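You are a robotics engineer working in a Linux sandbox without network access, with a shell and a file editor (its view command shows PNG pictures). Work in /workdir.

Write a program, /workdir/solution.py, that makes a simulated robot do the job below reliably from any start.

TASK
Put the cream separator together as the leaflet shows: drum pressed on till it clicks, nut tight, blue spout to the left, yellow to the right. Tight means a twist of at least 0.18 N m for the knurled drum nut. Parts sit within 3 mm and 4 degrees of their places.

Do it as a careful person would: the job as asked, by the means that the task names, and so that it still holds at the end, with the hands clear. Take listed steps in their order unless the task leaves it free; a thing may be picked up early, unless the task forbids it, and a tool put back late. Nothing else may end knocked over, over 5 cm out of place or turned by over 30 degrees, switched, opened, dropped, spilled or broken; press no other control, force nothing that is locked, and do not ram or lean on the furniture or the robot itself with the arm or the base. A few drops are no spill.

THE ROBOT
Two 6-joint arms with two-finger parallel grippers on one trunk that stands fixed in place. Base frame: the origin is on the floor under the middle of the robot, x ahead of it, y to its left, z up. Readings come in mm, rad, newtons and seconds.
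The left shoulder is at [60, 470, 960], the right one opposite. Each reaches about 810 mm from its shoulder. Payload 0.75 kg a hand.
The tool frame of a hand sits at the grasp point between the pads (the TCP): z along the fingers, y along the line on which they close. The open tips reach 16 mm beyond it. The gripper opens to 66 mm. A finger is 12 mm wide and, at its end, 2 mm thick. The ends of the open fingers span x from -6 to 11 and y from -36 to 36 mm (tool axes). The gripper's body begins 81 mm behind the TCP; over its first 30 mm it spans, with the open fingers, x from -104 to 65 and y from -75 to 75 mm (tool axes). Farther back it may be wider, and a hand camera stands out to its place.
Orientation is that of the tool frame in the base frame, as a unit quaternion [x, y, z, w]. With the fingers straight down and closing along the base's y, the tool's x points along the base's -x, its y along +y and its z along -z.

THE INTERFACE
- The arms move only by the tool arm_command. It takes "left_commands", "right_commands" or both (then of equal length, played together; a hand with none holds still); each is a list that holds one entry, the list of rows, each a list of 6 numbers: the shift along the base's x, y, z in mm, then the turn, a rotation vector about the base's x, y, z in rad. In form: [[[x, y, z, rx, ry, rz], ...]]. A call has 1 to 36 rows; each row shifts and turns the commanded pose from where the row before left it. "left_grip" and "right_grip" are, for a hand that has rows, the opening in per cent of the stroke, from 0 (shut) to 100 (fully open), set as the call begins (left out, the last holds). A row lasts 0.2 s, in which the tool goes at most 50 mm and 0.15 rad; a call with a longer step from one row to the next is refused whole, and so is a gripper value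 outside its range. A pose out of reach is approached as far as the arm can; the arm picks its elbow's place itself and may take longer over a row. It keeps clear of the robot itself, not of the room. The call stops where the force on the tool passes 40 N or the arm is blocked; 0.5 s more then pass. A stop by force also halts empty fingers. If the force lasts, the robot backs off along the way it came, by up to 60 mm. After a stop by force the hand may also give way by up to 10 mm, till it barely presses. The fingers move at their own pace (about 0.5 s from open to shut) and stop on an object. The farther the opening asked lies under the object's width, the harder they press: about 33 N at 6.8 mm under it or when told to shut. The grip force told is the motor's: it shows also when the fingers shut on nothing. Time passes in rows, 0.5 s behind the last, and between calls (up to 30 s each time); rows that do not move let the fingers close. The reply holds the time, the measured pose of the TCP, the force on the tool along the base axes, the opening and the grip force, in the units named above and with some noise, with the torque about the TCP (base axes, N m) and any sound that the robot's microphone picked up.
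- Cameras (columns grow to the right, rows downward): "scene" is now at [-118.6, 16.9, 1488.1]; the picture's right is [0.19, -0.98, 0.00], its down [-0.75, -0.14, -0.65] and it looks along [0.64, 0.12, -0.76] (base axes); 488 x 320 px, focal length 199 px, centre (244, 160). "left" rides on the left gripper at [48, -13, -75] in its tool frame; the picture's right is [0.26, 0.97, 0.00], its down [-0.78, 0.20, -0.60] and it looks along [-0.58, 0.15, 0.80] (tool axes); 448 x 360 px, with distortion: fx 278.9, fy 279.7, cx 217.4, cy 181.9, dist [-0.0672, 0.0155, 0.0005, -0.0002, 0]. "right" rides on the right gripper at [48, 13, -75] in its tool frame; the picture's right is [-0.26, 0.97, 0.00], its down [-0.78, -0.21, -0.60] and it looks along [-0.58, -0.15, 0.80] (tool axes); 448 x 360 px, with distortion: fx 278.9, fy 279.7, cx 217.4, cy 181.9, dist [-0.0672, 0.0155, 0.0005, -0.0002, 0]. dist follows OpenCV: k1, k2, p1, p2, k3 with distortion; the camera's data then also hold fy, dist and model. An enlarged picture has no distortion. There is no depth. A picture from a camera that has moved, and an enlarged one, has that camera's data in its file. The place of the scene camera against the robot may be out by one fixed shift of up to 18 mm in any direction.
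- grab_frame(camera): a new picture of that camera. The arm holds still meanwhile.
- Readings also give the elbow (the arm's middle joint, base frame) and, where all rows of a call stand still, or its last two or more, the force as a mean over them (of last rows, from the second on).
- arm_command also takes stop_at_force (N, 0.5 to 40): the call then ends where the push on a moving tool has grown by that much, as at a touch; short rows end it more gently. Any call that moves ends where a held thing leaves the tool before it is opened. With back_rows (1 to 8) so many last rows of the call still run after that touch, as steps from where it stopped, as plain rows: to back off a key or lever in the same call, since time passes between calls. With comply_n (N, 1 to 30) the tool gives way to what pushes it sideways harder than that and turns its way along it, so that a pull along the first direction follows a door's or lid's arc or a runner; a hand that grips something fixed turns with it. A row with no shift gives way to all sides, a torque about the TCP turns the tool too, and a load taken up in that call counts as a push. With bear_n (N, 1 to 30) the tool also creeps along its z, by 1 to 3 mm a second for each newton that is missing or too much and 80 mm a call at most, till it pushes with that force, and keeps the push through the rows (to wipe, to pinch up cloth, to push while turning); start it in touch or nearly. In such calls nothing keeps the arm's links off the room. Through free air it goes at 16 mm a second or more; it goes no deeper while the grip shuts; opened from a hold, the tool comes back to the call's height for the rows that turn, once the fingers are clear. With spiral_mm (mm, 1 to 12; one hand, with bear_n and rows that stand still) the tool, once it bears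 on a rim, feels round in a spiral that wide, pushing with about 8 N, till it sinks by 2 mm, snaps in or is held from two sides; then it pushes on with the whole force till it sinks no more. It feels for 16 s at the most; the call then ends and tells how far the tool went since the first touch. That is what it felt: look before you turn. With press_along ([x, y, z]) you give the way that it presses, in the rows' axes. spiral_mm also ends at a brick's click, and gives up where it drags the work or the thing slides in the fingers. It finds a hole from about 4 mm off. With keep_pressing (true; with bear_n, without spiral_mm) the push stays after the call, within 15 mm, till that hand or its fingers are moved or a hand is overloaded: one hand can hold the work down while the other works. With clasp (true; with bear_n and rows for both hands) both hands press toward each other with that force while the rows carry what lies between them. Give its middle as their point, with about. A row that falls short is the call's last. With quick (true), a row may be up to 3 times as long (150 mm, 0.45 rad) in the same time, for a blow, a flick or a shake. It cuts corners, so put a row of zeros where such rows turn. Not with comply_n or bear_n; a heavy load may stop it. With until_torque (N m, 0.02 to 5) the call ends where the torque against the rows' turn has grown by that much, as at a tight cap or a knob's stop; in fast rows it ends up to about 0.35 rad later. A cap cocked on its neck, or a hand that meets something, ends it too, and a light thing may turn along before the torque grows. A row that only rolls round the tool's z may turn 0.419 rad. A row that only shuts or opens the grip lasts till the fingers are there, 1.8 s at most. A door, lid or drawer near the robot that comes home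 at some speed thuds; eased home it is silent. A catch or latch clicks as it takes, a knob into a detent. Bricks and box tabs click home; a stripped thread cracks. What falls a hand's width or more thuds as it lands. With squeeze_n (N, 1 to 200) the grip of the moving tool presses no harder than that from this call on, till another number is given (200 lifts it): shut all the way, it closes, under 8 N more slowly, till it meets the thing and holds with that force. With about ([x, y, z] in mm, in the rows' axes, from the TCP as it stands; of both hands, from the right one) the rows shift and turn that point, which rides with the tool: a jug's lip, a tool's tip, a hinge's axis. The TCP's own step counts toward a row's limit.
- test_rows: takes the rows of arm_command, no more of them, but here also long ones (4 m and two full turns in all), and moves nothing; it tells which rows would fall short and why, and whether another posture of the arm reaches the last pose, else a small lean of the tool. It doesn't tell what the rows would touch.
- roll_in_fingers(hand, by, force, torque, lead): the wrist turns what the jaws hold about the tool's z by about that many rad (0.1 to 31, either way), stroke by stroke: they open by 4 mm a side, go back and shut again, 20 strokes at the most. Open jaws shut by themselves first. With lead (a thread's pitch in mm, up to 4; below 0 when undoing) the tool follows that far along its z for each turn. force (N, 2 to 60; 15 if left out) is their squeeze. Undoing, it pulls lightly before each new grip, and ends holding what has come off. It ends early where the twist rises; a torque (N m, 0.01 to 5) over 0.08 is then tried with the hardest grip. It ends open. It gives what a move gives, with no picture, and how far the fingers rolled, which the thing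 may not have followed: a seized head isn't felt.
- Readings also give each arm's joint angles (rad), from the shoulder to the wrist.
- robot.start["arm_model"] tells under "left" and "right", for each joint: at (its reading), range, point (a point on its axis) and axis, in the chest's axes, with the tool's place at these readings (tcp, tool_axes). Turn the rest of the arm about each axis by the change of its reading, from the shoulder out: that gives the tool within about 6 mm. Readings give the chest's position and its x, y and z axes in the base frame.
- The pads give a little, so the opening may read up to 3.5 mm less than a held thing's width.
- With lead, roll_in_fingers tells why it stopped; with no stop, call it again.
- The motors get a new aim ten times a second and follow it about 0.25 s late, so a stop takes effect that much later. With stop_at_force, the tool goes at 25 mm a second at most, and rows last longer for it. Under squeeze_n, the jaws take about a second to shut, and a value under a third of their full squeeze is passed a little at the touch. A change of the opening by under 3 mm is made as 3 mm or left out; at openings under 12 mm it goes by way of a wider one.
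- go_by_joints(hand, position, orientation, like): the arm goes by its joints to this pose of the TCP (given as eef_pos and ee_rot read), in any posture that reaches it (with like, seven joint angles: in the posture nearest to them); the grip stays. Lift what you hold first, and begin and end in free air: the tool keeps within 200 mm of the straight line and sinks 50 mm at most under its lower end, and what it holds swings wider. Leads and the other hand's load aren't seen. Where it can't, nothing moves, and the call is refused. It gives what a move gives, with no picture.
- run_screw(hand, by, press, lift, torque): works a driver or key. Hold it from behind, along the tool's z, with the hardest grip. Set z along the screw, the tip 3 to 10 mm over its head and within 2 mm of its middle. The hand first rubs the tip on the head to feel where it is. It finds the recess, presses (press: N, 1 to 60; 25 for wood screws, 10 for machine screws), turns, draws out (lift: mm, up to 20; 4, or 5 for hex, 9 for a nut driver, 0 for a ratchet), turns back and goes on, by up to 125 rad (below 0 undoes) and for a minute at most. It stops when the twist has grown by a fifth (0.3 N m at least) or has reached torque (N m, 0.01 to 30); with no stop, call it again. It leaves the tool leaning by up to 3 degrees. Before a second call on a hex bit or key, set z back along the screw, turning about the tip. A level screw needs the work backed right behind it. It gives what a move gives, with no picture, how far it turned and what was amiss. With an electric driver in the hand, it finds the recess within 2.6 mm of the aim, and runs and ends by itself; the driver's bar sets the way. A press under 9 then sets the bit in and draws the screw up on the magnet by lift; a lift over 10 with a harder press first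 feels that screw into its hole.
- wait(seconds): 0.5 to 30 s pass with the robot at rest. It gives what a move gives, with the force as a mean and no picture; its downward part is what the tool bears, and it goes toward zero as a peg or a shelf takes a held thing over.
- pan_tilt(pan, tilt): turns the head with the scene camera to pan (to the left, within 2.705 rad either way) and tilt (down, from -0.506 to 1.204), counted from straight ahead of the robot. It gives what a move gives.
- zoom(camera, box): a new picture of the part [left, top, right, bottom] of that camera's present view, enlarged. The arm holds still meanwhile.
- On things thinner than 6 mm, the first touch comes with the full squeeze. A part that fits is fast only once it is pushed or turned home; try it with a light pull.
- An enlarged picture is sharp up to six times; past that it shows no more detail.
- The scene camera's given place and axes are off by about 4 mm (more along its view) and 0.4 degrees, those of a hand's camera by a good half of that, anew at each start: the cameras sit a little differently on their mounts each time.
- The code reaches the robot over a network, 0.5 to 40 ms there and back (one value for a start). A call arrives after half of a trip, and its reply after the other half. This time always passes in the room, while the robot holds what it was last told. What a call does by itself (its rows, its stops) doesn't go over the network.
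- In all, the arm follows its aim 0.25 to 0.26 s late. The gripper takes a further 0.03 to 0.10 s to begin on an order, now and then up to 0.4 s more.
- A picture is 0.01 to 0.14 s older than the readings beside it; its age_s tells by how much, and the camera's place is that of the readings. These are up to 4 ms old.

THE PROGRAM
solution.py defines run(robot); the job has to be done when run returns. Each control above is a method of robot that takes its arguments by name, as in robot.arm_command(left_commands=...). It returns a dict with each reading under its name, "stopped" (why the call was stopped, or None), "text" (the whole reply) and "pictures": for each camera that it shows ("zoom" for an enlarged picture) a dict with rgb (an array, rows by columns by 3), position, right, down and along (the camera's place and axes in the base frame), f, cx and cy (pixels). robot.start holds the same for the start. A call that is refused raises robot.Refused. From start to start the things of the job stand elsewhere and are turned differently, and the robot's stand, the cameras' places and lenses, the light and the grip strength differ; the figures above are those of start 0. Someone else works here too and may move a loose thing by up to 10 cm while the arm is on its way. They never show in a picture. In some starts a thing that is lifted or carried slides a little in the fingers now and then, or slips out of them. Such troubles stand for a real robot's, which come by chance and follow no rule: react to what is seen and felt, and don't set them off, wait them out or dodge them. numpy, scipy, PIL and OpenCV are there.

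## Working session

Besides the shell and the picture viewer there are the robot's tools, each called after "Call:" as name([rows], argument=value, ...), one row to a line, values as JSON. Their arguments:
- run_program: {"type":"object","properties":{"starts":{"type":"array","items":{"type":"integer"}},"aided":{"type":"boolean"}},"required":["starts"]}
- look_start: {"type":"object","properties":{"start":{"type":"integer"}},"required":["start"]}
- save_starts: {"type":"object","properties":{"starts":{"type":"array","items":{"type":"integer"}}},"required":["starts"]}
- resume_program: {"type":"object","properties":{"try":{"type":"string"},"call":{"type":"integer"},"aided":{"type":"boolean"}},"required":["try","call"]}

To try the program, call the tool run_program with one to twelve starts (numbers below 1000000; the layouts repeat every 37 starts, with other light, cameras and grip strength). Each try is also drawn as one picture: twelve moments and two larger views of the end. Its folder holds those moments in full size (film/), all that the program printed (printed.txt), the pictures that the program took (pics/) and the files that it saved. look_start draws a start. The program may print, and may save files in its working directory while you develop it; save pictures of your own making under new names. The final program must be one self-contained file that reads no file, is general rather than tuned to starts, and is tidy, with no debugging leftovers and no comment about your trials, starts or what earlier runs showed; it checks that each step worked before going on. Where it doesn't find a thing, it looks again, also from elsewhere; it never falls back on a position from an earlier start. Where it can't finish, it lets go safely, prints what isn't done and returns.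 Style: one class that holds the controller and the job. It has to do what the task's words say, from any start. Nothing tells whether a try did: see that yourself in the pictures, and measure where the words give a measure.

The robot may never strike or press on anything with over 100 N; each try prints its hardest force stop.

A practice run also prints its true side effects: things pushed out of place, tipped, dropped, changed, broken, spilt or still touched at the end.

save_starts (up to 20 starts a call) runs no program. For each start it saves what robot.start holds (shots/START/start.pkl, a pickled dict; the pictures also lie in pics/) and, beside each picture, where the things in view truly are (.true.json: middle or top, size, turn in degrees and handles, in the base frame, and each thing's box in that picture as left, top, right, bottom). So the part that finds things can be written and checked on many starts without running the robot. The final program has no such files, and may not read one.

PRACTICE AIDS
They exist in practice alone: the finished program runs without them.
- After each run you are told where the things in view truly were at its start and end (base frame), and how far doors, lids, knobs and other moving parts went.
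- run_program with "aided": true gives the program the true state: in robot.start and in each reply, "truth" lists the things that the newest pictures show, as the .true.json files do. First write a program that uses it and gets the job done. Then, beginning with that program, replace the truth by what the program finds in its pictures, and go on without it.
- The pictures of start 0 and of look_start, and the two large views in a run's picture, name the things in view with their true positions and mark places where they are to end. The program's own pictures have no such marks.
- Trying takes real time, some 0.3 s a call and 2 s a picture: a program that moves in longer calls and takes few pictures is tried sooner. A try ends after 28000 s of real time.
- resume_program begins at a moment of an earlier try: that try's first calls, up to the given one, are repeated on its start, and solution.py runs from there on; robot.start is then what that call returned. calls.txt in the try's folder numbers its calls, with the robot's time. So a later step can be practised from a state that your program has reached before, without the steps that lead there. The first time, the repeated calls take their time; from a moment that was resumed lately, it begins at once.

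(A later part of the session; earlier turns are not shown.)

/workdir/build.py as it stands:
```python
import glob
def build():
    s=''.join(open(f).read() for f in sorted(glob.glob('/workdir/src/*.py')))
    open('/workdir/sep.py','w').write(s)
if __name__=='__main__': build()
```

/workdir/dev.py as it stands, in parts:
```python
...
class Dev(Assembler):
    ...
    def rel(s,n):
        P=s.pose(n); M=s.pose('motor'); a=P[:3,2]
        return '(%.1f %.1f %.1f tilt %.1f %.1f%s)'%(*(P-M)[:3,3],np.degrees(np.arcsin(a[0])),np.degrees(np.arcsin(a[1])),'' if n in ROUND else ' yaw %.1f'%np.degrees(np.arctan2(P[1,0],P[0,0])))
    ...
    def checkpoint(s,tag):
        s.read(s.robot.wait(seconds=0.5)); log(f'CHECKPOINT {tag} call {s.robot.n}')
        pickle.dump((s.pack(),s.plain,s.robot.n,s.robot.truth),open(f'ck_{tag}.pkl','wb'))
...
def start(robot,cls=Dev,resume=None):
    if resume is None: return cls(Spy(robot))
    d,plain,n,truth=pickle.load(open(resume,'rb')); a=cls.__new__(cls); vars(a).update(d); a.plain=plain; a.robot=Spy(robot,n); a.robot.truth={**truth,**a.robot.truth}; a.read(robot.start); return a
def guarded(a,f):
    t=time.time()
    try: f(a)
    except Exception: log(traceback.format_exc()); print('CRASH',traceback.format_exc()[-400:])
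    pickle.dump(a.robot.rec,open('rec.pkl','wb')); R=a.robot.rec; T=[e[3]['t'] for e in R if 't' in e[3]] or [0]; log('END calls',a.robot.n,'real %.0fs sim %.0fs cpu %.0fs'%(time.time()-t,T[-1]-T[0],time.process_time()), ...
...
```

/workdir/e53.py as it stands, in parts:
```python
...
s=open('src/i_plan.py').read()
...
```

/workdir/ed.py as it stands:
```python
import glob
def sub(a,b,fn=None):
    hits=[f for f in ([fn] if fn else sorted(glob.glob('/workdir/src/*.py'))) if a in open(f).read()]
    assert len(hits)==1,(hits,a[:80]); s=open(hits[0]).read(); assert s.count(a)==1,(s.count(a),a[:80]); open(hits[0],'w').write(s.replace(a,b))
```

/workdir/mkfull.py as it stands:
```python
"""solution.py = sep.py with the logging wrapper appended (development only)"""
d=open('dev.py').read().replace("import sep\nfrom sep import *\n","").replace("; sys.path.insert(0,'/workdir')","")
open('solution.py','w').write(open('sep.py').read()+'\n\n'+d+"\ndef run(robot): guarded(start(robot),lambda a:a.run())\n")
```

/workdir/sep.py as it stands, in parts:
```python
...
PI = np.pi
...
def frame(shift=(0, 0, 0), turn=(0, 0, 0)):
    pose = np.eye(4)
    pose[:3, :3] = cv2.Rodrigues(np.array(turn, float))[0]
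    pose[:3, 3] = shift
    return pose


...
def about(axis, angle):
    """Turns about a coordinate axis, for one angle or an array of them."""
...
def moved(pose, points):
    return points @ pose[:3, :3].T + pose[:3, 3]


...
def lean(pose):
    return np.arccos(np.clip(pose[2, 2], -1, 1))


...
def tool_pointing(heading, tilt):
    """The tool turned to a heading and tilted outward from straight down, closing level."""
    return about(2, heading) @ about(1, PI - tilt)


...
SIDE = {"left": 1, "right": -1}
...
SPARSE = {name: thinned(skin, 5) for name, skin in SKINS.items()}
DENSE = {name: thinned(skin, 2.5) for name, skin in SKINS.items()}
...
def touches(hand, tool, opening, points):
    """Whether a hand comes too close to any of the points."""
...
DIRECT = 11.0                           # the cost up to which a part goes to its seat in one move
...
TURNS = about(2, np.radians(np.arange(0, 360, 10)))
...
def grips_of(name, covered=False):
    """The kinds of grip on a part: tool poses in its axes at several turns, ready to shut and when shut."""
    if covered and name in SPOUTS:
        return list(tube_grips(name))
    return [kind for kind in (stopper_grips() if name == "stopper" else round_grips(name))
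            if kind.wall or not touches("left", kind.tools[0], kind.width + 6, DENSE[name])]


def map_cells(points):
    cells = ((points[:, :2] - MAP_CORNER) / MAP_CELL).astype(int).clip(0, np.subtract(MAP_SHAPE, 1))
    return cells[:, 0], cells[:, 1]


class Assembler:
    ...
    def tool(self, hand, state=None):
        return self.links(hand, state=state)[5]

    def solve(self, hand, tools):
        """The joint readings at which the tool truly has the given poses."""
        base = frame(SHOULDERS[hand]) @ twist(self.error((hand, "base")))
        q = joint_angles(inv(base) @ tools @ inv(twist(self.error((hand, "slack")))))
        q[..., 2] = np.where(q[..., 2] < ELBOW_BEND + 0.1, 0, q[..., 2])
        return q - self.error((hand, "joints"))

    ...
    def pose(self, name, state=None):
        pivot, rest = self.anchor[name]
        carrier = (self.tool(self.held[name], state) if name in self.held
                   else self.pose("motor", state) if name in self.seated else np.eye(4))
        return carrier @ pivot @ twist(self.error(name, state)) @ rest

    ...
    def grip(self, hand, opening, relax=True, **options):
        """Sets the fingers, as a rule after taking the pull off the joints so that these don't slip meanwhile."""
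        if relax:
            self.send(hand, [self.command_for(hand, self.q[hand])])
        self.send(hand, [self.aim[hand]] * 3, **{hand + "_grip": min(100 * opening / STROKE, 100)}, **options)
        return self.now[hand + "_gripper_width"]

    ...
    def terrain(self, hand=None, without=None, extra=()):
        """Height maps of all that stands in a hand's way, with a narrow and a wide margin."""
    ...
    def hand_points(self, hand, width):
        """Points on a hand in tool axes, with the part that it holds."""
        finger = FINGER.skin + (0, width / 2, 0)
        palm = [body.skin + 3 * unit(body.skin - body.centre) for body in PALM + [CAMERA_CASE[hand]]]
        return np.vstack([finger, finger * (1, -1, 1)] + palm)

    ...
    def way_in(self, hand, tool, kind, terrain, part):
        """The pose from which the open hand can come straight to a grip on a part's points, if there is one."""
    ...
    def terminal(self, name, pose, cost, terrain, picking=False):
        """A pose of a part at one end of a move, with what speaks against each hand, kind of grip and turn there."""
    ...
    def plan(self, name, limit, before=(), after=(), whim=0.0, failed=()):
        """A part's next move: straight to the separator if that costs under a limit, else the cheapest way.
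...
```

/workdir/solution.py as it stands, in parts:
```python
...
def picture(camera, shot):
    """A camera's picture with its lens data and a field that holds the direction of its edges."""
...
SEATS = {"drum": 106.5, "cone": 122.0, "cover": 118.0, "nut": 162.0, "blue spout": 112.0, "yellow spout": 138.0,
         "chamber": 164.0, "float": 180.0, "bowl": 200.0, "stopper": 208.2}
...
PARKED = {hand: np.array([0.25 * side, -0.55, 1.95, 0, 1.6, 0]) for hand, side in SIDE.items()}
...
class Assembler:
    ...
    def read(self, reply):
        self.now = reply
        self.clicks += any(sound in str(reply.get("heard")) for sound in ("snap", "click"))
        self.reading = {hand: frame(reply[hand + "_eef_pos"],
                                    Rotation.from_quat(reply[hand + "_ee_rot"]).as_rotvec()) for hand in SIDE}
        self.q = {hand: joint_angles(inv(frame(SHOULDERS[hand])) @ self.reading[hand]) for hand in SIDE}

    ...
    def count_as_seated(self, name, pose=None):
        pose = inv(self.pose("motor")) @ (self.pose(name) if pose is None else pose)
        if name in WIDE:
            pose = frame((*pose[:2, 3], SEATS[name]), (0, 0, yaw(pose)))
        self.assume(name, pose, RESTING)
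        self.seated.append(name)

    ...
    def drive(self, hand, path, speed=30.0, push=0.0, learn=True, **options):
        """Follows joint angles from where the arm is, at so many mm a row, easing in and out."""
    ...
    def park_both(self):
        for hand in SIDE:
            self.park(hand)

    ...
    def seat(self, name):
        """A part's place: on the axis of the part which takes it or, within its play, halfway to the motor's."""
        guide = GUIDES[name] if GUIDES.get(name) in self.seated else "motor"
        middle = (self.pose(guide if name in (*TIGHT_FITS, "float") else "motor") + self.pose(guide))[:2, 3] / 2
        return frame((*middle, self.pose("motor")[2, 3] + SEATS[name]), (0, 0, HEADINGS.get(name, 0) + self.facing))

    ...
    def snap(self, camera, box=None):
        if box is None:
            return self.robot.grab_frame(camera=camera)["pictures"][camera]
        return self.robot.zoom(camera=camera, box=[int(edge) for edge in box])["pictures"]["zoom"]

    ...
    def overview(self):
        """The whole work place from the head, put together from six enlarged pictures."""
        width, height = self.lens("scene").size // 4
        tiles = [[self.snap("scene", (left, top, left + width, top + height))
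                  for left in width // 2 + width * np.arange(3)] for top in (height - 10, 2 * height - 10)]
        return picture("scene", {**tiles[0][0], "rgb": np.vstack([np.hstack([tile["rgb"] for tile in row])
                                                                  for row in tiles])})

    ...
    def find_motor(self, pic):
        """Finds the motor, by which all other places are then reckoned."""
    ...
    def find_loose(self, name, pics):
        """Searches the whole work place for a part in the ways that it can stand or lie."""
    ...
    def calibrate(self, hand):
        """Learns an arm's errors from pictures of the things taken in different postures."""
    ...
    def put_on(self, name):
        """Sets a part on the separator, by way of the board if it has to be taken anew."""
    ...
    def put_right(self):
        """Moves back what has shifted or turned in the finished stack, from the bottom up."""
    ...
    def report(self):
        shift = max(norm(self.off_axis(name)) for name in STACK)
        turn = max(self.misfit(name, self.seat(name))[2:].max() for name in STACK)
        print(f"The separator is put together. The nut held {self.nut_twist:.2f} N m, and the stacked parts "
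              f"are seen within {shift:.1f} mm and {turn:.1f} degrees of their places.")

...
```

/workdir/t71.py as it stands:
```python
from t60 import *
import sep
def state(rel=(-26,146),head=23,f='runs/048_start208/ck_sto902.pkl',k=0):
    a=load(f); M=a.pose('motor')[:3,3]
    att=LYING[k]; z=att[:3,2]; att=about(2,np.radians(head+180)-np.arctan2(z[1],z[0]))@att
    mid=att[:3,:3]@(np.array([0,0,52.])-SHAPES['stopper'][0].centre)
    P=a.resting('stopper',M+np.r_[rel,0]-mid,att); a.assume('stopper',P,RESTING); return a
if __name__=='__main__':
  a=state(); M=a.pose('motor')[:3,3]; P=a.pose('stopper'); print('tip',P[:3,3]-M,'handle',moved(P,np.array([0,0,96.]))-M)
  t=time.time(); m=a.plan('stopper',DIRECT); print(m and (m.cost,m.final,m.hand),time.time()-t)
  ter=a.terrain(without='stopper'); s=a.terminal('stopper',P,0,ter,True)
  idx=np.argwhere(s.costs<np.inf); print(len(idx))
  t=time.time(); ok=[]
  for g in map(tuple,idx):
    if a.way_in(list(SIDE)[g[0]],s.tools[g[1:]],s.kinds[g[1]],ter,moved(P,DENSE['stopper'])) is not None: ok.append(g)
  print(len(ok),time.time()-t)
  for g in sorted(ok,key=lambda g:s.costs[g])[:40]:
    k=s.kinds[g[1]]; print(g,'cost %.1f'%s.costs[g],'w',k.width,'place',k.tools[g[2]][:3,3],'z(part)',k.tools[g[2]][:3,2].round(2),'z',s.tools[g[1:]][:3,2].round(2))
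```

```bash
cd /workdir && cat > t73.py <<'EOF'
from t71 import *
old=sep.stopper_grips
def new():
    yield from old()
    for roll, depth, tilt in itertools.product((PI / 2, -PI / 2), (8, 3.5), np.radians(np.arange(0, 68, 7.5))):
        tools = TURNS[::18] @ frame((-15, 0, 95.5), (roll, 0, 0)) @ tool_pointing(0, tilt) @ frame((-3.5, 0, depth - 16))
        yield Record(tools=tools, ready=tools, width=17.4, opening=34, wall=0, slewed=False, cost=8 + 0.5 * tilt ** 2 + (depth < 8))
def use(f): sep.stopper_grips=f; sep.grips_of.cache_clear()
if __name__=='__main__':
  use(old); n0=len(grips_of('stopper',False)); use(new); K=grips_of('stopper',False); print(n0,len(K))
  np.set_printoptions(precision=2)
  for k in K[n0:]: print(k.tools[0][:3,3],k.tools[0][:3,2], moved(k.tools[0],np.array([3.5,0,16])))
  a=state(); t=time.time(); m=a.plan('stopper',DIRECT); print(m and (m.cost,m.final,m.hand,m.kind.width,(m.start@m.tool)[:3,2],m.goal[:3,3],m.goal[:3,2]),time.time()-t)
EOF
python t73.py
```

```text
1838 1866
[-13.69  -8.63  95.5 ] [ 0.26  0.97 -0.  ] [-12.93   7.73  95.5 ]
[-14.83  -8.73  95.5 ] [ 0.38  0.92 -0.  ] [-11.94   7.39  95.5 ]
[-15.97  -8.68  95.5 ] [ 0.5   0.87 -0.  ] [-11.     6.93  95.5 ]
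[-17.09  -8.48  95.5 ] [ 0.61  0.79 -0.  ] [-10.13   6.35  95.5 ]
[-11.5 -12.5  95.5] [ 0.  1. -0.] [-15.    3.5  95.5]
[-13.16 -12.85  95.5 ] [ 0.13  0.99 -0.  ] [-14.54   3.47  95.5 ]
[-14.85 -12.98  95.5 ] [ 0.26  0.97 -0.  ] [-14.09   3.38  95.5 ]
[-16.55 -12.89  95.5 ] [ 0.38  0.92 -0.  ] [-13.66   3.23  95.5 ]
[-18.22 -12.58  95.5 ] [ 0.5   0.87 -0.  ] [-13.25   3.03  95.5 ]
[-19.83 -12.05  95.5 ] [ 0.61  0.79 -0.  ] [-12.87   2.78  95.5 ]
[-21.36 -11.31  95.5 ] [ 0.71  0.71 -0.  ] [-12.53   2.47  95.5 ]
[-22.79 -10.39  95.5 ] [ 0.79  0.61 -0.  ] [-12.22   2.13  95.5 ]
[-24.08  -9.28  95.5 ] [ 0.87  0.5  -0.  ] [-11.97   1.75  95.5 ]
[-25.21  -8.02  95.5 ] [ 0.92  0.38 -0.  ] [-11.77   1.34  95.5 ]
[-13.69   8.63  95.5 ] [ 0.26 -0.97 -0.  ] [-12.93  -7.73  95.5 ]
[-14.83   8.73  95.5 ] [ 0.38 -0.92 -0.  ] [-11.94  -7.39  95.5 ]
[-15.97   8.68  95.5 ] [ 0.5  -0.87 -0.  ] [-11.    -6.93  95.5 ]
[-17.09   8.48  95.5 ] [ 0.61 -0.79 -0.  ] [-10.13  -6.35  95.5 ]
[-11.5  12.5  95.5] [ 0. -1. -0.] [-15.   -3.5  95.5]
[-13.16  12.85  95.5 ] [ 0.13 -0.99 -0.  ] [-14.54  -3.47  95.5 ]
[-14.85  12.98  95.5 ] [ 0.26 -0.97 -0.  ] [-14.09  -3.38  95.5 ]
[-16.55  12.89  95.5 ] [ 0.38 -0.92 -0.  ] [-13.66  -3.23  95.5 ]
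[-18.22  12.58  95.5 ] [ 0.5  -0.87 -0.  ] [-13.25  -3.03  95.5 ]
[-19.83  12.05  95.5 ] [ 0.61 -0.79 -0.  ] [-12.87  -2.78  95.5 ]
[-21.36  11.31  95.5 ] [ 0.71 -0.71 -0.  ] [-12.53  -2.47  95.5 ]
[-22.79  10.39  95.5 ] [ 0.79 -0.61 -0.  ] [-12.22  -2.13  95.5 ]
[-24.08   9.28  95.5 ] [ 0.87 -0.5  -0.  ] [-11.97  -1.75  95.5 ]
[-25.21   8.02  95.5 ] [ 0.92 -0.38 -0.  ] [-11.77  -1.34  95.5 ]
None 2.756667137145996
```

```bash
cd /workdir && cat > t74.py <<'EOF'
from t73 import *
use(new)
a=state(); M=a.pose('motor')[:3,3]; P=a.pose('stopper')
ter=a.terrain(without='stopper'); s=a.terminal('stopper',P,0,ter,True); part=moved(P,DENSE['stopper'])
np.set_printoptions(precision=2)
for h in range(2):
  for ki in range(1838,len(s.kinds)):
    for t in range(2):
      g=(h,ki,t); hand=list(SIDE)[h]; k=s.kinds[ki]; tool=s.tools[ki,t]
      if tool[2,2]>-0.05 or h: continue
      pts=moved(tool,a.hand_points(hand,k.opening)); hh=ter.narrow[map_cells(pts)]; d=hh-pts[:,2]; low=hh<M[2]+3
      print(g,'cost %.1f'%s.costs[g],'z',tool[:3,2],'gr %.1f'%d[low].max(),'st',(d[~low]>0).sum(),(pts[(d>0)&~low].mean(0)-M).round(0) if (d[~low]>0).any() else '',touches(hand,tool,k.opening,part),a.solve(hand,tool),a.way_in(hand,tool,k,ter,part) is not None)
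EOF
python t74.py
```

```text
(0, 1838, 1) cost inf z [-0.05  0.26 -0.96] gr 4.7 st 926 [-32.  72. 114.] False [-0.82  1.13  0.67  0.14  1.55 -2.86] False
(0, 1839, 1) cost inf z [-0.1   0.37 -0.92] gr 4.9 st 1397 [-33.  63. 109.] False [-0.84  1.38 -0.    0.19  1.9  -2.82] False
(0, 1840, 1) cost inf z [-0.15  0.48 -0.86] gr 5.0 st 1868 [-32.  56. 102.] False [-0.85  1.4  -0.    0.23  2.   -2.82] False
(0, 1841, 1) cost inf z [-0.19  0.58 -0.79] gr 4.9 st 2401 [-31.  50.  96.] False [-0.86  1.42 -0.    0.27  2.11 -2.81] False
(0, 1842, 1) cost inf z [ 0.05  0.02 -1.  ] gr -0.7 st 156 [-22.  90. 108.] False [-0.79  0.88  1.15  0.06  1.08 -2.83] False
(0, 1843, 1) cost inf z [ 0.    0.14 -0.99] gr -0.1 st 499 [-30.  79. 125.] False [-0.81  0.98  0.94  0.1   1.3  -2.85] False
(0, 1844, 1) cost inf z [-0.05  0.26 -0.96] gr 0.4 st 950 [-32.  71. 116.] False [-0.83  1.13  0.65  0.14  1.56 -2.86] False
(0, 1845, 1) cost inf z [-0.1   0.37 -0.92] gr 0.8 st 1451 [-33.  62. 111.] False [-0.84  1.37 -0.    0.19  1.9  -2.82] False
(0, 1846, 1) cost inf z [-0.15  0.48 -0.86] gr 1.1 st 1943 [-32.  55. 105.] False [-0.85  1.39 -0.    0.23  2.01 -2.82] False
(0, 1847, 1) cost inf z [-0.19  0.58 -0.79] gr 1.3 st 2528 [-31.  49.  98.] False [-0.86  1.41 -0.    0.27  2.11 -2.81] False
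(0, 1848, 1) cost inf z [-0.24  0.67 -0.71] gr 1.5 st 3018 [-29.  44.  90.] False [-0.87  1.44 -0.    0.32  2.21 -2.8 ] False
(0, 1849, 1) cost inf z [-0.28  0.74 -0.61] gr 1.5 st 3390 [-28.  38.  82.] False [-0.87  1.47 -0.    0.37  2.31 -2.78] False
(0, 1850, 1) cost inf z [-0.31  0.81 -0.5 ] gr 1.5 st 3658 [-26.  32.  72.] False [-0.88  1.5  -0.    0.43  2.41 -2.74] False
(0, 1851, 1) cost inf z [-0.34  0.86 -0.38] gr 1.3 st 3810 [-23.  27.  61.] False [-0.88  1.53 -0.    0.5   2.5  -2.7 ] False
(0, 1852, 0) cost 4.1 z [ 0.15 -0.22 -0.96] gr 4.7 st 140 [-46.  69. 152.] False [-0.73  0.69  1.57 -0.1   0.6   0.48] False
(0, 1853, 0) cost 4.4 z [ 0.2  -0.33 -0.92] gr 4.9 st 20 [-42.  82. 149.] False [-0.71  0.65  1.69 -0.29  0.42  0.67] False
(0, 1854, 0) cost 5.4 z [ 0.24 -0.44 -0.86] gr 5.0 st 0  False [-0.68  0.63  1.79 -0.7   0.28  1.1 ] False
(0, 1855, 0) cost 6.8 z [ 0.28 -0.54 -0.79] gr 4.9 st 0  False [-0.65  0.62  1.87 -1.44  0.24  1.86] False
(0, 1856, 0) cost 4.5 z [ 0.05  0.02 -1.  ] gr -0.7 st 316 [-39.  50. 135.] False [-0.78  0.8   1.29  0.07  1.    0.32] False
(0, 1857, 0) cost 4.5 z [ 0.11 -0.1  -0.99] gr -0.1 st 228 [-43.  58. 147.] False [-0.75  0.73  1.44  0.    0.8   0.38] False
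(0, 1858, 0) cost 4.6 z [ 0.15 -0.22 -0.96] gr 0.4 st 132 [-46.  69. 156.] False [-0.73  0.67  1.58 -0.1   0.61  0.48] False
(0, 1859, 0) cost 4.9 z [ 0.2  -0.33 -0.92] gr 0.8 st 11 [-39.  84. 152.] False [-0.7   0.63  1.7  -0.28  0.43  0.67] False
(0, 1860, 0) cost 5.9 z [ 0.24 -0.44 -0.86] gr 1.1 st 0  False [-0.68  0.61  1.8  -0.69  0.28  1.09] False
(0, 1861, 0) cost 7.2 z [ 0.28 -0.54 -0.79] gr 1.3 st 0  False [-0.65  0.61  1.88 -1.43  0.25  1.85] False
(0, 1862, 0) cost 8.0 z [ 0.31 -0.63 -0.71] gr 1.5 st 0  False [-0.62  0.62  1.95 -2.    0.36  2.44] False
(0, 1863, 0) cost inf z [ 0.34 -0.72 -0.61] gr 1.5 st 0  False [-0.59  0.66  2.   -2.26  0.53  2.72] False
(0, 1864, 0) cost inf z [ 0.37 -0.79 -0.5 ] gr 9.3 st 0  False [-0.56  0.71  2.04 -2.37  0.72  2.86] False
(0, 1865, 0) cost inf z [ 0.38 -0.84 -0.38] gr 22.8 st 0  False [-0.54  0.78  2.04 -2.42  0.91  2.95] False
```

```bash
cd /workdir && sed -i 's/(8, 3.5), np.radians(np.arange(0, 68, 7.5))/(3.5, 1.5), np.radians(np.arange(0, 61, 7.5))/; s/(depth < 8))$/(depth < 3))/' t73.py && python t73.py | tail -1 && cat > t75.py <<'EOF'
from t73 import *
part=int(sys.argv[1]); rng=np.random.default_rng(part)
f=['runs/048_start208/ck_sto902.pkl',sorted(glob.glob('runs/048_start221/ck_sto*.pkl'))[-1]][part]; n=0
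while n<22:
    r=rng.uniform(100,190); ph=rng.uniform(0.5,2*PI-0.5); rel=r*np.array([np.cos(ph),np.sin(ph)]); head=rng.uniform(0,360)
    a=state(rel,head,f); M=a.pose('motor')[:3,3]; pts=moved(a.pose('stopper'),SPARSE['stopper'])
    if norm(pts[:,:2]-M[:2],axis=1).min()<76 or norm(pts[:,:2]-a.pose('holder')[:2,3],axis=1).min()<18: continue
    n+=1; use(old); t=time.time(); m=a.plan('stopper',DIRECT); t0=time.time()-t; res='old %s %.0fs'%(m and round(m.cost,1),t0)
    if m is None:
        use(new); t=time.time(); m=a.plan('stopper',DIRECT); res+=' new %s %.0fs'%(m and (round(m.cost,1),m.kind.width),time.time()-t)
    print(M[:2].round(),rel.round(),'head %.0f'%head,res,flush=True)
EOF
(timeout 280 python t75.py 0 > /tmp/c0.txt 2>&1 &  timeout 280 python t75.py 1 > /tmp/c1.txt 2>&1; wait); cat /tmp/c0.txt /tmp/c1.txt
```

```text
(np.float64(23.686325340751885), False, 'left', 17.4, array([ 0.24, -0.44, -0.86]), array([303.81, 285.77, 769.96]), array([ 1.  , -0.  , -0.06])) 3.6039583683013916
[495. -16.] [-55. 148.] head 15 old 4.8 1s
[495. -16.] [ -54. -145.] head 196 old 16.6 3s
[495. -16.] [  18. -183.] head 1 old 4.0 1s
[495. -16.] [138. 111.] head 263 old None 3s new (np.float64(22.1), 17.4) 3s
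[495. -16.] [  39. -109.] head 195 old None 3s new None 3s
[495. -16.] [-117.   50.] head 10 old 16.6 3s
[495. -16.] [-127.   90.] head 359 old 15.5 3s
[495. -16.] [-105. -156.] head 234 old 16.7 3s
[495. -16.] [-135.   90.] head 49 old 4.5 1s
[495. -16.] [-163.  -22.] head 112 old 16.5 3s
[495. -16.] [  67. -127.] head 336 old None 3s new None 3s
[495. -16.] [-123.  -49.] head 116 old None 4s new (np.float64(22.6), 17.4) 4s
[495. -16.] [-101.  116.] head 141 old None 4s new None 4s
[495. -16.] [-23. 179.] head 224 old 4.6 1s
[495. -16.] [  49. -111.] head 21 old None 2s new None 2s
[495. -16.] [-25. 170.] head 19 old 4.8 1s
[495. -16.] [-74. 133.] head 242 old 4.7 1s
[495. -16.] [-85. -69.] head 334 old 3.7 1s
[495. -16.] [103. -94.] head 180 old None 3s new None 3s
[495. -16.] [-111.  -82.] head 358 old 14.1 4s
[495. -16.] [-181.   39.] head 273 old 5.3 1s
[495. -16.] [-143.  -22.] head 283 old 5.3 1s
[529. -36.] [ 106. -101.] head 52 old 24.6 3s
[529. -36.] [-101.  155.] head 152 old 18.6 5s
[529. -36.] [-155.   81.] head 198 old 17.3 5s
[529. -36.] [  -6. -130.] head 109 old None 3s new (np.float64(20.4), 17.4) 3s
[529. -36.] [ -70. -173.] head 195 old 15.9 3s
[529. -36.] [ 28. 122.] head 349 old None 2s new None 3s
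[529. -36.] [ 65. 131.] head 224 old None 3s new (np.float64(24.3), 17.4) 5s
[529. -36.] [-141.  -96.] head 330 old 3.6 1s
[529. -36.] [-78. -72.] head 307 old None 2s new None 3s
[529. -36.] [-46. 146.] head 302 old 6.7 1s
[529. -36.] [-146.   -8.] head 271 old 16.5 4s
[529. -36.] [  72. -162.] head 170 old 16.5 3s
[529. -36.] [107.  64.] head 232 old None 2s new None 3s
[529. -36.] [  33. -161.] head 101 old 3.5 1s
[529. -36.] [-88. -80.] head 290 old None 3s new (np.float64(25.9), 17.4) 7s
[529. -36.] [ 51. 180.] head 174 old None 3s new None 3s
[529. -36.] [-166.   72.] head 212 old 16.6 4s
[529. -36.] [-62. -81.] head 331 old None 3s new None 3s
[529. -36.] [  78. -156.] head 238 old 18.3 3s
[529. -36.] [118. 129.] head 297 old 18.9 4s
[529. -36.] [-84. -71.] head 137 old None 2s new None 3s
[529. -36.] [-114. -120.] head 155 old 16.1 3s
```

```bash
cd /workdir && cat > t76.py <<'EOF'
from t73 import *
def extra(places,depths,tilts):
    for (place, width, opening, turn), depth, tilt in itertools.product(places, depths, np.radians(tilts)):
        tools = about(2, np.radians([turn, turn + 180])) @ frame(place) @ tool_pointing(0, tilt) @ frame((-3.5, 0, depth - 16))
        yield Record(tools=tools, ready=tools, width=width, opening=opening, wall=0, slewed=False, cost=8 + 0.5 * tilt ** 2)
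SETS={'end':lambda:itertools.islice(new(),len(list(old())),None),
 'plug':lambda:extra([((0,0,9),11.4,26,t) for t in range(0,180,15)],(3.5,),np.arange(75,151,7.5)),
 'stemshallow':lambda:extra([((0,0,h),9,20,t) for h in (72,52,34) for t in range(0,180,15)],(1.0,),np.arange(45,136,7.5)),
 'endsshallow':lambda:extra([((0,0,96),44,60,90+t) for t in (0,)],(1.0,),np.arange(20,130,7.5)),
}
part=int(sys.argv[1]); rng=np.random.default_rng(part)
f=['runs/048_start208/ck_sto902.pkl',sorted(glob.glob('runs/048_start221/ck_sto*.pkl'))[-1]][part]; n=0
G={k:[x for x in v() if not touches('left',x.tools[0],x.width+6,DENSE['stopper'])] for k,v in SETS.items()}; G['old']=[x for x in old() if not touches('left',x.tools[0],x.width+6,DENSE['stopper'])]
print({k:len(v) for k,v in G.items()})
while n<60:
    r=rng.uniform(100,190); ph=rng.uniform(0.5,2*PI-0.5); rel=r*np.array([np.cos(ph),np.sin(ph)]); head=rng.uniform(0,360)
    a=state(rel,head,f); M=a.pose('motor')[:3,3]; P=a.pose('stopper'); pts=moved(P,SPARSE['stopper'])
    if norm(pts[:,:2]-M[:2],axis=1).min()<76 or norm(pts[:,:2]-a.pose('holder')[:2,3],axis=1).min()<18: continue
    n+=1; ter=a.terrain(without='stopper'); D=moved(P,DENSE['stopper']); res={}
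    for key in ['old',*SETS]:
        sep.grips_of=lambda *x,key=key:G[key]
        s=a.terminal('stopper',P,0,ter,True)
        res[key]=sum(a.way_in(list(SIDE)[g[0]],s.tools[g[1:]],s.kinds[g[1]],ter,D) is not None for g in map(tuple,np.argwhere(s.costs<30)))
        if res['old']: break
    if not res['old']: print(rel.round(),'head %.0f'%head,res,flush=True)
EOF
(timeout 280 python t76.py 0 > /tmp/c0.txt 2>&1 &  timeout 280 python t76.py 1 > /tmp/c1.txt 2>&1; wait); cat /tmp/c0.txt /tmp/c1.txt
```

```text
{'end': 36, 'plug': 84, 'stemshallow': 282, 'endsshallow': 15, 'old': 1838}
[138. 111.] head 263 {'old': 0, 'end': 1, 'plug': 0, 'stemshallow': 1, 'endsshallow': 0}
[  39. -109.] head 195 {'old': 0, 'end': 0, 'plug': 0, 'stemshallow': 0, 'endsshallow': 0}
[  67. -127.] head 336 {'old': 0, 'end': 0, 'plug': 0, 'stemshallow': 0, 'endsshallow': 0}
[-123.  -49.] head 116 {'old': 0, 'end': 2, 'plug': 8, 'stemshallow': 5, 'endsshallow': 0}
[-101.  116.] head 141 {'old': 0, 'end': 0, 'plug': 12, 'stemshallow': 3, 'endsshallow': 0}
[  49. -111.] head 21 {'old': 0, 'end': 0, 'plug': 0, 'stemshallow': 0, 'endsshallow': 0}
[103. -94.] head 180 {'old': 0, 'end': 0, 'plug': 0, 'stemshallow': 1, 'endsshallow': 0}
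[ 144. -114.] head 5 {'old': 0, 'end': 0, 'plug': 0, 'stemshallow': 0, 'endsshallow': 0}
[ 147. -100.] head 345 {'old': 0, 'end': 0, 'plug': 0, 'stemshallow': 0, 'endsshallow': 0}
[  24. -103.] head 24 {'old': 0, 'end': 0, 'plug': 0, 'stemshallow': 0, 'endsshallow': 0}
[  15. -136.] head 226 {'old': 0, 'end': 0, 'plug': 9, 'stemshallow': 0, 'endsshallow': 0}
[  77. -113.] head 16 {'old': 0, 'end': 0, 'plug': 0, 'stemshallow': 0, 'endsshallow': 0}
[-76.  66.] head 28 {'old': 0, 'end': 0, 'plug': 0, 'stemshallow': 0, 'endsshallow': 1}
[117. -84.] head 279 {'old': 0, 'end': 0, 'plug': 0, 'stemshallow': 0, 'endsshallow': 0}
[-44. 120.] head 311 {'old': 0, 'end': 0, 'plug': 0, 'stemshallow': 0, 'endsshallow': 0}
[ 117. -145.] head 269 {'old': 0, 'end': 0, 'plug': 6, 'stemshallow': 4, 'endsshallow': 0}
[  76. -112.] head 202 {'old': 0, 'end': 0, 'plug': 0, 'stemshallow': 2, 'endsshallow': 0}
[130.  77.] head 278 {'old': 0, 'end': 0, 'plug': 0, 'stemshallow': 0, 'endsshallow': 0}
[-107.    0.] head 268 {'old': 0, 'end': 1, 'plug': 2, 'stemshallow': 0, 'endsshallow': 0}
[ 94. 136.] head 142 {'old': 0, 'end': 0, 'plug': 0, 'stemshallow': 2, 'endsshallow': 0}
{'end': 36, 'plug': 84, 'stemshallow': 282, 'endsshallow': 15, 'old': 1838}
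[  -6. -130.] head 109 {'old': 0, 'end': 4, 'plug': 0, 'stemshallow': 0, 'endsshallow': 2}
[ 28. 122.] head 349 {'old': 0, 'end': 0, 'plug': 0, 'stemshallow': 0, 'endsshallow': 1}
[ 65. 131.] head 224 {'old': 0, 'end': 1, 'plug': 0, 'stemshallow': 0, 'endsshallow': 0}
[-78. -72.] head 307 {'old': 0, 'end': 0, 'plug': 0, 'stemshallow': 0, 'endsshallow': 0}
[107.  64.] head 232 {'old': 0, 'end': 0, 'plug': 0, 'stemshallow': 0, 'endsshallow': 0}
[-88. -80.] head 290 {'old': 0, 'end': 1, 'plug': 9, 'stemshallow': 1, 'endsshallow': 0}
[ 51. 180.] head 174 {'old': 0, 'end': 0, 'plug': 6, 'stemshallow': 7, 'endsshallow': 2}
[-62. -81.] head 331 {'old': 0, 'end': 0, 'plug': 0, 'stemshallow': 0, 'endsshallow': 0}
[-84. -71.] head 137 {'old': 0, 'end': 0, 'plug': 8, 'stemshallow': 0, 'endsshallow': 0}
[-128.   36.] head 132 {'old': 0, 'end': 0, 'plug': 11, 'stemshallow': 9, 'endsshallow': 0}
[-71. 107.] head 208 {'old': 0, 'end': 2, 'plug': 19, 'stemshallow': 9, 'endsshallow': 0}
[ -8. 144.] head 48 {'old': 0, 'end': 0, 'plug': 0, 'stemshallow': 0, 'endsshallow': 0}
[-99.  63.] head 83 {'old': 0, 'end': 0, 'plug': 10, 'stemshallow': 3, 'endsshallow': 0}
[100. -63.] head 273 {'old': 0, 'end': 0, 'plug': 0, 'stemshallow': 0, 'endsshallow': 0}
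[-97. -90.] head 137 {'old': 0, 'end': 1, 'plug': 19, 'stemshallow': 10, 'endsshallow': 0}
[115. -87.] head 103 {'old': 0, 'end': 0, 'plug': 0, 'stemshallow': 0, 'endsshallow': 0}
[151. 101.] head 109 {'old': 0, 'end': 0, 'plug': 1, 'stemshallow': 0, 'endsshallow': 0}
[   7. -154.] head 227 {'old': 0, 'end': 0, 'plug': 10, 'stemshallow': 10, 'endsshallow': 0}
[  -4. -135.] head 218 {'old': 0, 'end': 0, 'plug': 8, 'stemshallow': 0, 'endsshallow': 0}
[ 82. -68.] head 194 {'old': 0, 'end': 0, 'plug': 0, 'stemshallow': 0, 'endsshallow': 0}
[-114.   -6.] head 52 {'old': 0, 'end': 8, 'plug': 0, 'stemshallow': 1, 'endsshallow': 0}
[ 120. -129.] head 8 {'old': 0, 'end': 2, 'plug': 0, 'stemshallow': 0, 'endsshallow': 0}
```

```bash
cd /workdir && cp solution.py /workdir/old/solution_051.py && PYTHONPATH=. python - <<'EOF'
from ed import sub
sub('''    """Across the handle, along it, or by the stem. From a slewed hand the stopper turns into the grip."""
''','''    """Across the handle, along it, or by the stem. From a slewed hand the stopper turns into the grip.

    Where it lies too near to something for these, it is taken by its plug or by one end of the handle.
    """
''')
sub('''for height in (70, 52, 34) for turn in range(0, 180, 15)]
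''','''for height in (70, 52, 34) for turn in range(0, 180, 15)]
    places += [((0, 0, 9), 11.4, 26, turn, 0, 8) for turn in range(0, 180, 15)]
''')
sub('''                         cost=cost + 0.5 * tilt ** 2 + (depth < 8))
''','''                         cost=cost + 0.5 * tilt ** 2 + (depth < 8))
    for roll, depth, tilt in itertools.product((PI / 2, -PI / 2), (3.5, 1.5), np.radians(np.arange(0, 61, 7.5))):
        tools = (TURNS[::18] @ frame((-15, 0, 95.5), (roll, 0, 0)) @ tool_pointing(0, tilt)
                 @ frame((-3.5, 0, depth - 16)))
        yield Record(tools=tools, ready=tools, width=17.4, opening=34, wall=0, slewed=False,
                     cost=9 + 0.5 * tilt ** 2 + (depth < 3))
''')
EOF
python build.py && diff sep.py solution.py; cat > t77.py <<'EOF'
from t71 import *
part=int(sys.argv[1]); rng=np.random.default_rng(part)
f=['runs/048_start208/ck_sto902.pkl',sorted(glob.glob('runs/048_start221/ck_sto*.pkl'))[-1]][part]; n=0; print(len(grips_of('stopper',False)))
while n<45:
    r=rng.uniform(100,190); ph=rng.uniform(0.5,2*PI-0.5); rel=r*np.array([np.cos(ph),np.sin(ph)]); head=rng.uniform(0,360)
    a=state(rel,head,f); M=a.pose('motor')[:3,3]; pts=moved(a.pose('stopper'),SPARSE['stopper'])
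    if norm(pts[:,:2]-M[:2],axis=1).min()<76 or norm(pts[:,:2]-a.pose('holder')[:2,3],axis=1).min()<18: continue
    n+=1; t=time.time(); m=a.plan('stopper',DIRECT)
    print(rel.round(),'head %.0f'%head,m and '%.1f w%.1f %s lean %.0f'%(m.cost,m.kind.width,m.final,np.degrees(lean(m.goal))),'%.0fs'%(time.time()-t),flush=True)
EOF
(timeout 400 python t77.py 0 > /tmp/c0.txt 2>&1 &  timeout 400 python t77.py 1 > /tmp/c1.txt 2>&1; wait); paste /tmp/c0.txt /tmp/c1.txt | column -t -s$'\t'; sed -n 1399,1531p solution.py; sed -n 80,140p dev.py
```

```text
526,529c526
<     """Across the handle, along it, or by the stem. From a slewed hand the stopper turns into the grip.
< 
<     Where it lies too near to something for these, it is taken by its plug or by one end of the handle.
<     """
---
>     """Across the handle, along it, or by the stem. From a slewed hand the stopper turns into the grip."""
534d530
<     places += [((0, 0, 9), 11.4, 26, turn, 0, 8) for turn in range(0, 180, 15)]
541,545d536
<     for roll, depth, tilt in itertools.product((PI / 2, -PI / 2), (3.5, 1.5), np.radians(np.arange(0, 61, 7.5))):
<         tools = (TURNS[::18] @ frame((-15, 0, 95.5), (roll, 0, 0)) @ tool_pointing(0, tilt)
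<                  @ frame((-3.5, 0, depth - 16)))
<         yield Record(tools=tools, ready=tools, width=17.4, opening=34, wall=0, slewed=False,
<                      cost=9 + 0.5 * tilt ** 2 + (depth < 3))
    def find_motor(self, pic):
        """Finds the motor, by which all other places are then reckoned."""
        prior = self.state.copy(), self.cov.copy()
        if not self.find("motor", [pic], self.candidates([pic], "motor", [TURNS[:1]], *MOTOR_ZONE)):
            return False
        motor, (self.state, self.cov) = frame((*self.pose("motor")[:2, 3], TABLE + BOARD_THICKNESS)), prior
        self.assume("motor", motor, np.zeros(6))
        self.assume("board", motor @ frame((-50, 0, 0)), (2, 2, 0, 0, 0, 0))
        self.assume("holder", motor @ frame((40, 145, 0)), (2, 2, 0, 0, 0, 0))
        self.match([pic], "motor")
        return True

    def find_loose(self, name, pics):
        """Searches the whole work place for a part in the ways that it can stand or lie."""
        ways, zone, more = [TURNS[:1]], PARTS_ZONE, []
        if name == "leaflet":
            ways, zone = [about(2, np.radians(np.arange(-24, 25, 3))) @ about(1, 0.53)], LEAFLET_ZONE
        elif name == "stopper":
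            ways = [TURNS[:18:2]] + [TURNS[::2] @ lying for lying in LYING]
        elif name in self.handled:
            ways += [TURNS[::2] @ about(0, tilt) for tilt in (*PROPPED, *TIPPED.get(name, []))]
            more = self.askew(name)
        return self.find(name, pics, self.candidates(pics, name, ways, *(self.pose("board")[:2, 3] + zone)) + more)

    def search_seat(self, name):
        """Looks from three sides whether a part has come to lie across its seat."""
        self.assume(name, self.rest(name), UNSTEADY)
        for hand in SIDE:
            self.watch(hand, name)
        self.forget(name)
        pics = [self.focus(camera, moved(self.rest(name), 2 * SPARSE[name])) for camera in (*SIDE, "scene")]
        self.match(pics, "motor")
        return self.find(name, pics, self.askew(name))

    def coverage(self, hand, q, spots):
        """How well a hand's camera would show each of some points from a posture."""
        lens, camera = self.lens(hand), self.links(hand, q)[5] @ self.plain[hand][1]
        fingers = [(body, inv(pose), 2.5) for body, pose in self.arm_bodies(hand, q, STROKE)[:2]]
        seen = in_picture(lens, moved(inv(camera), spots))
        seen[seen] = unhidden(spots[seen], camera[:3, 3], fingers + self.obstacles(lens))
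        return seen * np.minimum(350 / norm(spots - camera[:3, 3], axis=1), 1) ** 2

    def lookouts(self, overview):
        """Hands and postures from which to search, each showing the most of what the head and the others don't."""
        middle = self.pose("board")[:3, 3]
        spots = middle + np.array(list(itertools.product(*map(np.arange, *PARTS_ZONE, (25, 25)), [15])))
        hidden = ~unhidden(spots, self.camera(overview)[:3, 3], self.obstacles(overview))
        unseen = (0.15 + hidden) / (1 + (norm(spots - self.pose("motor")[:3, 3], axis=1) / 200) ** 2)
        views = [(hand, view.q, self.coverage(hand, view.q, spots)) for hand in SIDE for target in SEARCH_TARGETS
                 for view in self.viewpoints(hand, middle + (*target, 0), (340, 420), np.radians((35, 45, 60)))
                 if view.eye[2] > middle[2] + SEARCH_HEIGHT and abs(view.eye[1] - middle[1]) < BOARD_HALF[1] + 60]
        for _ in range(min(len(views), 10)):
            hand, q, seen = views.pop(np.argmax([unseen @ seen for _, _, seen in views]))
            unseen *= 1 - 0.8 * seen
            yield hand, q

    def search_for(self, name, overview):
        """Looks for a part with the hands' cameras, from one place after another."""
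        if name in self.handled and name != "stopper" and self.search_seat(name):
            return True
        self.park_both()
        for hand, q in self.lookouts(overview):
            if self.travel(hand, q, STROKE):
                pic = picture(hand, self.snap(hand))
                self.match([pic], "motor")
                found = self.find_loose(name, [pic, overview])
                self.park(hand)
                if found:
                    return True
        return False

    def astray(self, overview):
        """The loose things whose places are unknown, or which the picture doesn't show there."""
        self.age()
        views = self.fit([overview], [name for name in self.anchor if name != "leaflet"])
        return [name for name in ("motor", *BY_SIZE) if name not in self.seated and (
            name not in self.anchor or any(view.quality < 0.3 and len(view.points) > 20 for view in views
                                           if view.body is SHAPES[name][0]))]

    def take_stock(self):
        """Looks over the work place and finds anew whatever has been moved."""
        if not self.astray(self.overview()):
            return
        self.park_both()
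        overview = self.overview()
        lost = self.astray(overview)
        if "motor" in lost:
            lost.remove("motor")
            self.loosen("motor", (50, 50, 0, 0, 0, 0))
            self.match([overview], "motor")
        for name in lost:
            self.forget(name)
        for name in [name for name in lost if not self.find_loose(name, [overview])]:
            self.search_for(name, overview)

    def calibrate(self, hand):
        """Learns an arm's errors from pictures of the things taken in different postures."""
        views = self.viewpoints(hand, self.pose("motor")[:3, 3] + 80 * UP, (340, 400), np.radians((30, 40, 50)))
        for swing, elevation in ((0, 0.87), (0.6, 0.52), (-0.6, 0.52)):
            view = min(views, default=None,
                       key=lambda view: norm((view.swing - swing, view.elevation - elevation)) + view.distance / 1e3)
            if view and self.travel(hand, view.q + (0, 0, 0, 0, 0, 0.7 * swing), STROKE):
                self.match([picture(hand, self.snap(hand))], "motor")
        self.park(hand)

    def survey(self):
        """Finds the motor and the things around it, and learns the arms' errors."""
        for hand in SIDE:
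            self.drive(hand, [PARKED[hand]])
        for pan, tilt in ((0.0, 0.87), (0.12, 0.8), (-0.12, 0.8)):
            self.read(self.robot.pan_tilt(pan=pan, tilt=tilt))
            pic = picture("scene", self.snap("scene"))
            self.plain["scene"] = pic, pic.given
            overview = self.overview()
            if self.find_motor(overview):
                break
        else:
            raise Stuck("the motor was not found")
        for name in ("leaflet", *BY_SIZE):
            self.find_loose(name, [overview])
        for hand in SIDE:
            self.calibrate(hand)

    def motor_heading(self):
        """How far the motor is turned from facing the robot, by the side edges of its dark label."""
        angles, heights = np.meshgrid(np.radians(np.arange(-55, 55.1, 0.25)), np.arange(36, 67, 2.0))
        radii = np.interp(heights, *SHAPES["motor"][0].profile[2:6, ::-1].T)
        points = moved(self.pose("motor"), np.stack([-radii * np.cos(angles), -radii * np.sin(angles), heights], -1))
        pic = self.focus("scene", points[[0, -1]].reshape(-1, 3))
        pixels = project(pic, moved(inv(self.camera(pic)), points)).astype(np.float32)
        slope = np.gradient(np.median(cv2.remap(pic.tones[..., 0], pixels, None, cv2.INTER_LINEAR), 0))
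        first, last = angles[0, slope.argmin()], angles[0, slope.argmax()]
        return (first + last) / 2 if abs(last - first - LABEL_WIDTH) < 0.06 else 0.0
    def tighten(s): s.checkpoint('tighten'); return super().tighten()
    def astray(s,p):
        r=super().astray(p)
        if r: log(f' {s.robot.n} ASTRAY',r,[(v.name[:3],round(v.quality,2),len(v.points)) for v in s._v if v.name in r]); os.makedirs('ov',exist_ok=True); Image.fromarray(ov(s,p,s._v)).save(f'ov/{s.robot.n:04d}_astray.jpg',quality=85)
        return r
    def pack(s): return {k:v for k,v in vars(s).items() if k not in('robot','_v','plain')}
    def checkpoint(s,tag):
        s.read(s.robot.wait(seconds=0.5)); log(f'CHECKPOINT {tag} call {s.robot.n}')
        pickle.dump((s.pack(),s.plain,s.robot.n,s.robot.truth),open(f'ck_{tag}.pkl','wb'))
def _wrap(k):
    def f(s,*a,**kw):
        r=getattr(Assembler,k)(s,*a,**kw)
        if not r or k in('press',): log(f' {s.robot.n} {k.upper()}',r)
        return r
    setattr(Dev,k,f)
for k in('take_positions','bear_down','approach','take','lift','finish','bring','align','lower','press','insert','put_back','search_for','watch','travel','settle'): _wrap(k)
def start(robot,cls=Dev,resume=None):
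    if resume is None: return cls(Spy(robot))
    d,plain,n,truth=pickle.load(open(resume,'rb')); a=cls.__new__(cls); vars(a).update(d); a.plain=plain; a.robot=Spy(robot,n); a.robot.truth={**truth,**a.robot.truth}; a.read(robot.start); return a
def guarded(a,f):
    t=time.time()
    try: f(a)
    except Exception: log(traceback.format_exc()); print('CRASH',traceback.format_exc()[-400:])
    pickle.dump(a.robot.rec,open('rec.pkl','wb')); R=a.robot.rec; T=[e[3]['t'] for e in R if 't' in e[3]] or [0]; log('END calls',a.robot.n,'real %.0fs sim %.0fs cpu %.0fs'%(time.time()-t,T[-1]-T[0],time.process_time()),{k:(sum(e[1]==k for e in R),round(sum(e[3]['real'] for e in R if e[1]==k))) for k in {e[1] for e in R}})
def tr(a,n):
    T=a.robot.truth
    if n not in T or 'motor' not in T: return
    M=np.array([*T['motor']['centre'][:2],758]); t=T[n]; L=SKINS[n]
    P=frame(t['centre'],(0,0,np.radians(t['yaw'])))@frame(-(L.max(0)+L.min(0))/2)
    log('TRUE',n,(P[:3,3]-M).round(1),'yaw',t['yaw'],'tilt',t['tilt'],'foot',np.array(t['foot_top_z'])-758,'motor',T['motor']['centre'],T['motor']['yaw'])

def est(a):
    ns=[n for n in STACK if n in a.seated]; T=a.robot.truth
    log('EST',*[f"{n[:3]}{a.off_axis(n).round(1)}"+('' if n in ROUND else '%.1f'%np.degrees(np.arctan2(*a.pose(n)[1::-1,0]))) for n in ns])
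    if 'motor' in T: log('TRU',*[f"{n[:3]}{np.subtract(T[n]['centre'],T['motor']['centre'])[:2]-(0,{'blue spout':40,'yellow spout':-33}.get(n,0))}{T[n]['yaw']:.0f}/{T[n]['centre'][2]:.0f}" for n in ns if n in T],'motor',T['motor']['centre'][:2],T['motor']['yaw'])bash: column: command not found
```

```bash
cd /workdir && paste /tmp/c0.txt /tmp/c1.txt; cat > /tmp/tail.py <<'EOF'

def rebuilt(a):
    """development only: takes up a finished stack"""
    for hand in SIDE: a.drive(hand,[PARKED[hand]])
    a.read(a.robot.pan_tilt(pan=0.0,tilt=0.87)); pic=picture("scene",a.snap("scene")); a.plain["scene"]=pic,pic.given
    ovw=a.overview(); assert a.find_motor(ovw)
    for n in list(SEATS)[:-1]: a.count_as_seated(n,a.seat(n)); a.handled.add(n)
    a.handled.add('stopper')
    for n in ('leaflet','stopper'): a.find_loose(n,[ovw])
    for hand in SIDE: a.calibrate(hand)
    a.checkpoint('ready')
    a.put_on('stopper'); a.put_right(); a.report(); a.park_both()
def run(robot): guarded(start(robot),rebuilt)
EOF
python mkfull.py && cat /tmp/tail.py >> solution.py && python -c "import ast;ast.parse(open('solution.py').read())"; rm -f log.txt
```

```text
1934	1934
[-55. 148.] head 15 4.8 w44.0 True lean 0 0s	[ 106. -101.] head 52 24.7 w9.0 False lean 0 3s
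[ -54. -145.] head 196 16.6 w9.0 False lean 93 3s	[-101.  155.] head 152 17.6 w9.0 False lean 93 3s
[  18. -183.] head 1 4.0 w44.0 True lean 0 0s	[-155.   81.] head 198 17.2 w9.0 False lean 93 5s
[138. 111.] head 263 23.4 w17.4 False lean 93 3s	[  -6. -130.] head 109 21.4 w17.4 False lean 93 3s
[  39. -109.] head 195 None 3s	[ -70. -173.] head 195 15.9 w9.0 False lean 93 3s
[-117.   50.] head 10 16.6 w9.0 False lean 93 3s	[ 28. 122.] head 349 None 2s
[-127.   90.] head 359 15.5 w44.0 False lean 93 3s	[ 65. 131.] head 224 25.4 w17.4 False lean 93 5s
[-105. -156.] head 234 16.7 w9.0 False lean 93 3s	[-141.  -96.] head 330 3.6 w44.0 True lean 0 0s
[-135.   90.] head 49 4.5 w44.0 True lean 0 0s	[-78. -72.] head 307 None 2s
[-163.  -22.] head 112 16.5 w9.0 False lean 93 3s	[-46. 146.] head 302 6.7 w44.0 True lean 0 0s
[  67. -127.] head 336 None 2s	[-146.   -8.] head 271 16.5 w44.0 False lean 93 4s
[-123.  -49.] head 116 23.0 w11.4 False lean 93 4s	[  72. -162.] head 170 16.5 w9.0 False lean 93 3s
[-101.  116.] head 141 22.6 w11.4 False lean 93 5s	[107.  64.] head 232 None 2s
[-23. 179.] head 224 4.6 w44.0 True lean 0 0s	[  33. -161.] head 101 3.5 w44.0 True lean 0 0s
[  49. -111.] head 21 None 2s	[-88. -80.] head 290 22.3 w11.4 False lean 93 3s
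[-25. 170.] head 19 4.8 w44.0 True lean 0 0s	[ 51. 180.] head 174 23.4 w11.4 False lean 93 3s
[-74. 133.] head 242 4.7 w44.0 True lean 0 0s	[-166.   72.] head 212 16.5 w9.0 False lean 93 3s
[-85. -69.] head 334 3.7 w44.0 True lean 0 0s	[-62. -81.] head 331 None 3s
[103. -94.] head 180 None 3s	[  78. -156.] head 238 18.5 w9.0 False lean 93 3s
[-111.  -82.] head 358 14.1 w44.0 False lean 93 3s	[118. 129.] head 297 18.0 w9.0 False lean 93 3s
[-181.   39.] head 273 5.3 w44.0 True lean 0 0s	[-84. -71.] head 137 24.0 w11.4 False lean 93 2s
[-143.  -22.] head 283 5.3 w44.0 True lean 0 0s	[-114. -120.] head 155 16.1 w9.0 False lean 93 3s
[ -45. -130.] head 256 19.2 w9.0 False lean 93 4s	[-136. -114.] head 292 15.5 w9.0 False lean 93 3s
[ 82. 164.] head 262 5.7 w44.0 True lean 0 0s	[-127.  -30.] head 71 4.6 w44.0 True lean 0 0s
[ 144. -114.] head 5 None 2s	[-40. 185.] head 92 17.9 w9.0 False lean 93 4s
[ 147. -100.] head 345 None 2s	[ -89. -106.] head 164 19.7 w9.0 False lean 93 3s
[-173.   18.] head 84 4.0 w44.0 True lean 0 0s	[  34. -149.] head 262 19.9 w9.0 False lean 93 3s
[ 106. -135.] head 96 16.4 w9.0 False lean 93 2s	[-128.   36.] head 132 22.4 w11.4 False lean 93 4s
[-142.   44.] head 335 14.5 w44.0 False lean 93 3s	[-71. 107.] head 208 23.0 w11.4 False lean 93 5s
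[-41. -94.] head 6 3.8 w44.0 True lean 0 0s	[ -22. -186.] head 285 16.6 w9.0 False lean 93 3s
[-168.  -11.] head 334 14.2 w44.0 False lean 93 3s	[-147.  -83.] head 330 13.7 w44.0 False lean 93 3s
[  24. -103.] head 24 None 2s	[-162.   -0.] head 28 14.6 w44.0 False lean 93 3s
[-122.   47.] head 348 16.0 w44.0 False lean 93 3s	[ -8. 144.] head 48 None 3s
[-44. 144.] head 87 19.3 w9.0 False lean 93 3s	[  -9. -145.] head 106 3.5 w44.0 True lean 0 0s
[-22. 179.] head 45 17.8 w9.0 False lean 93 3s	[-168.  -23.] head 54 17.1 w9.0 False lean 93 3s
[-164.  -54.] head 104 3.5 w44.0 True lean 0 0s	[-162.   93.] head 106 16.5 w9.0 False lean 93 4s
[  15. -136.] head 226 23.2 w11.4 False lean 93 4s	[ 71. 161.] head 264 6.7 w44.0 True lean 0 0s
[-144.  119.] head 199 16.5 w9.0 False lean 93 3s	[-99.  63.] head 83 22.3 w11.4 False lean 93 3s
[  41. -148.] head 52 4.0 w44.0 True lean 0 0s	[-147.   96.] head 351 15.6 w44.0 False lean 93 3s
[  77. -113.] head 16 None 2s	[ -81. -133.] head 188 18.9 w9.0 False lean 93 4s
[-157.   75.] head 299 16.4 w9.0 False lean 93 3s	[-109.   67.] head 339 6.4 w44.0 True lean 0 0s
[-76.  66.] head 28 None 2s	[100. -63.] head 273 None 2s
[-58. 148.] head 253 4.7 w44.0 True lean 0 0s	[-97. -90.] head 137 23.1 w11.4 False lean 93 3s
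[ 72. 170.] head 311 5.3 w44.0 True lean 0 0s	[-134.   -3.] head 6 14.1 w44.0 False lean 93 2s
[117. -84.] head 279 None 2s	[115. -87.] head 103 None 2s
```

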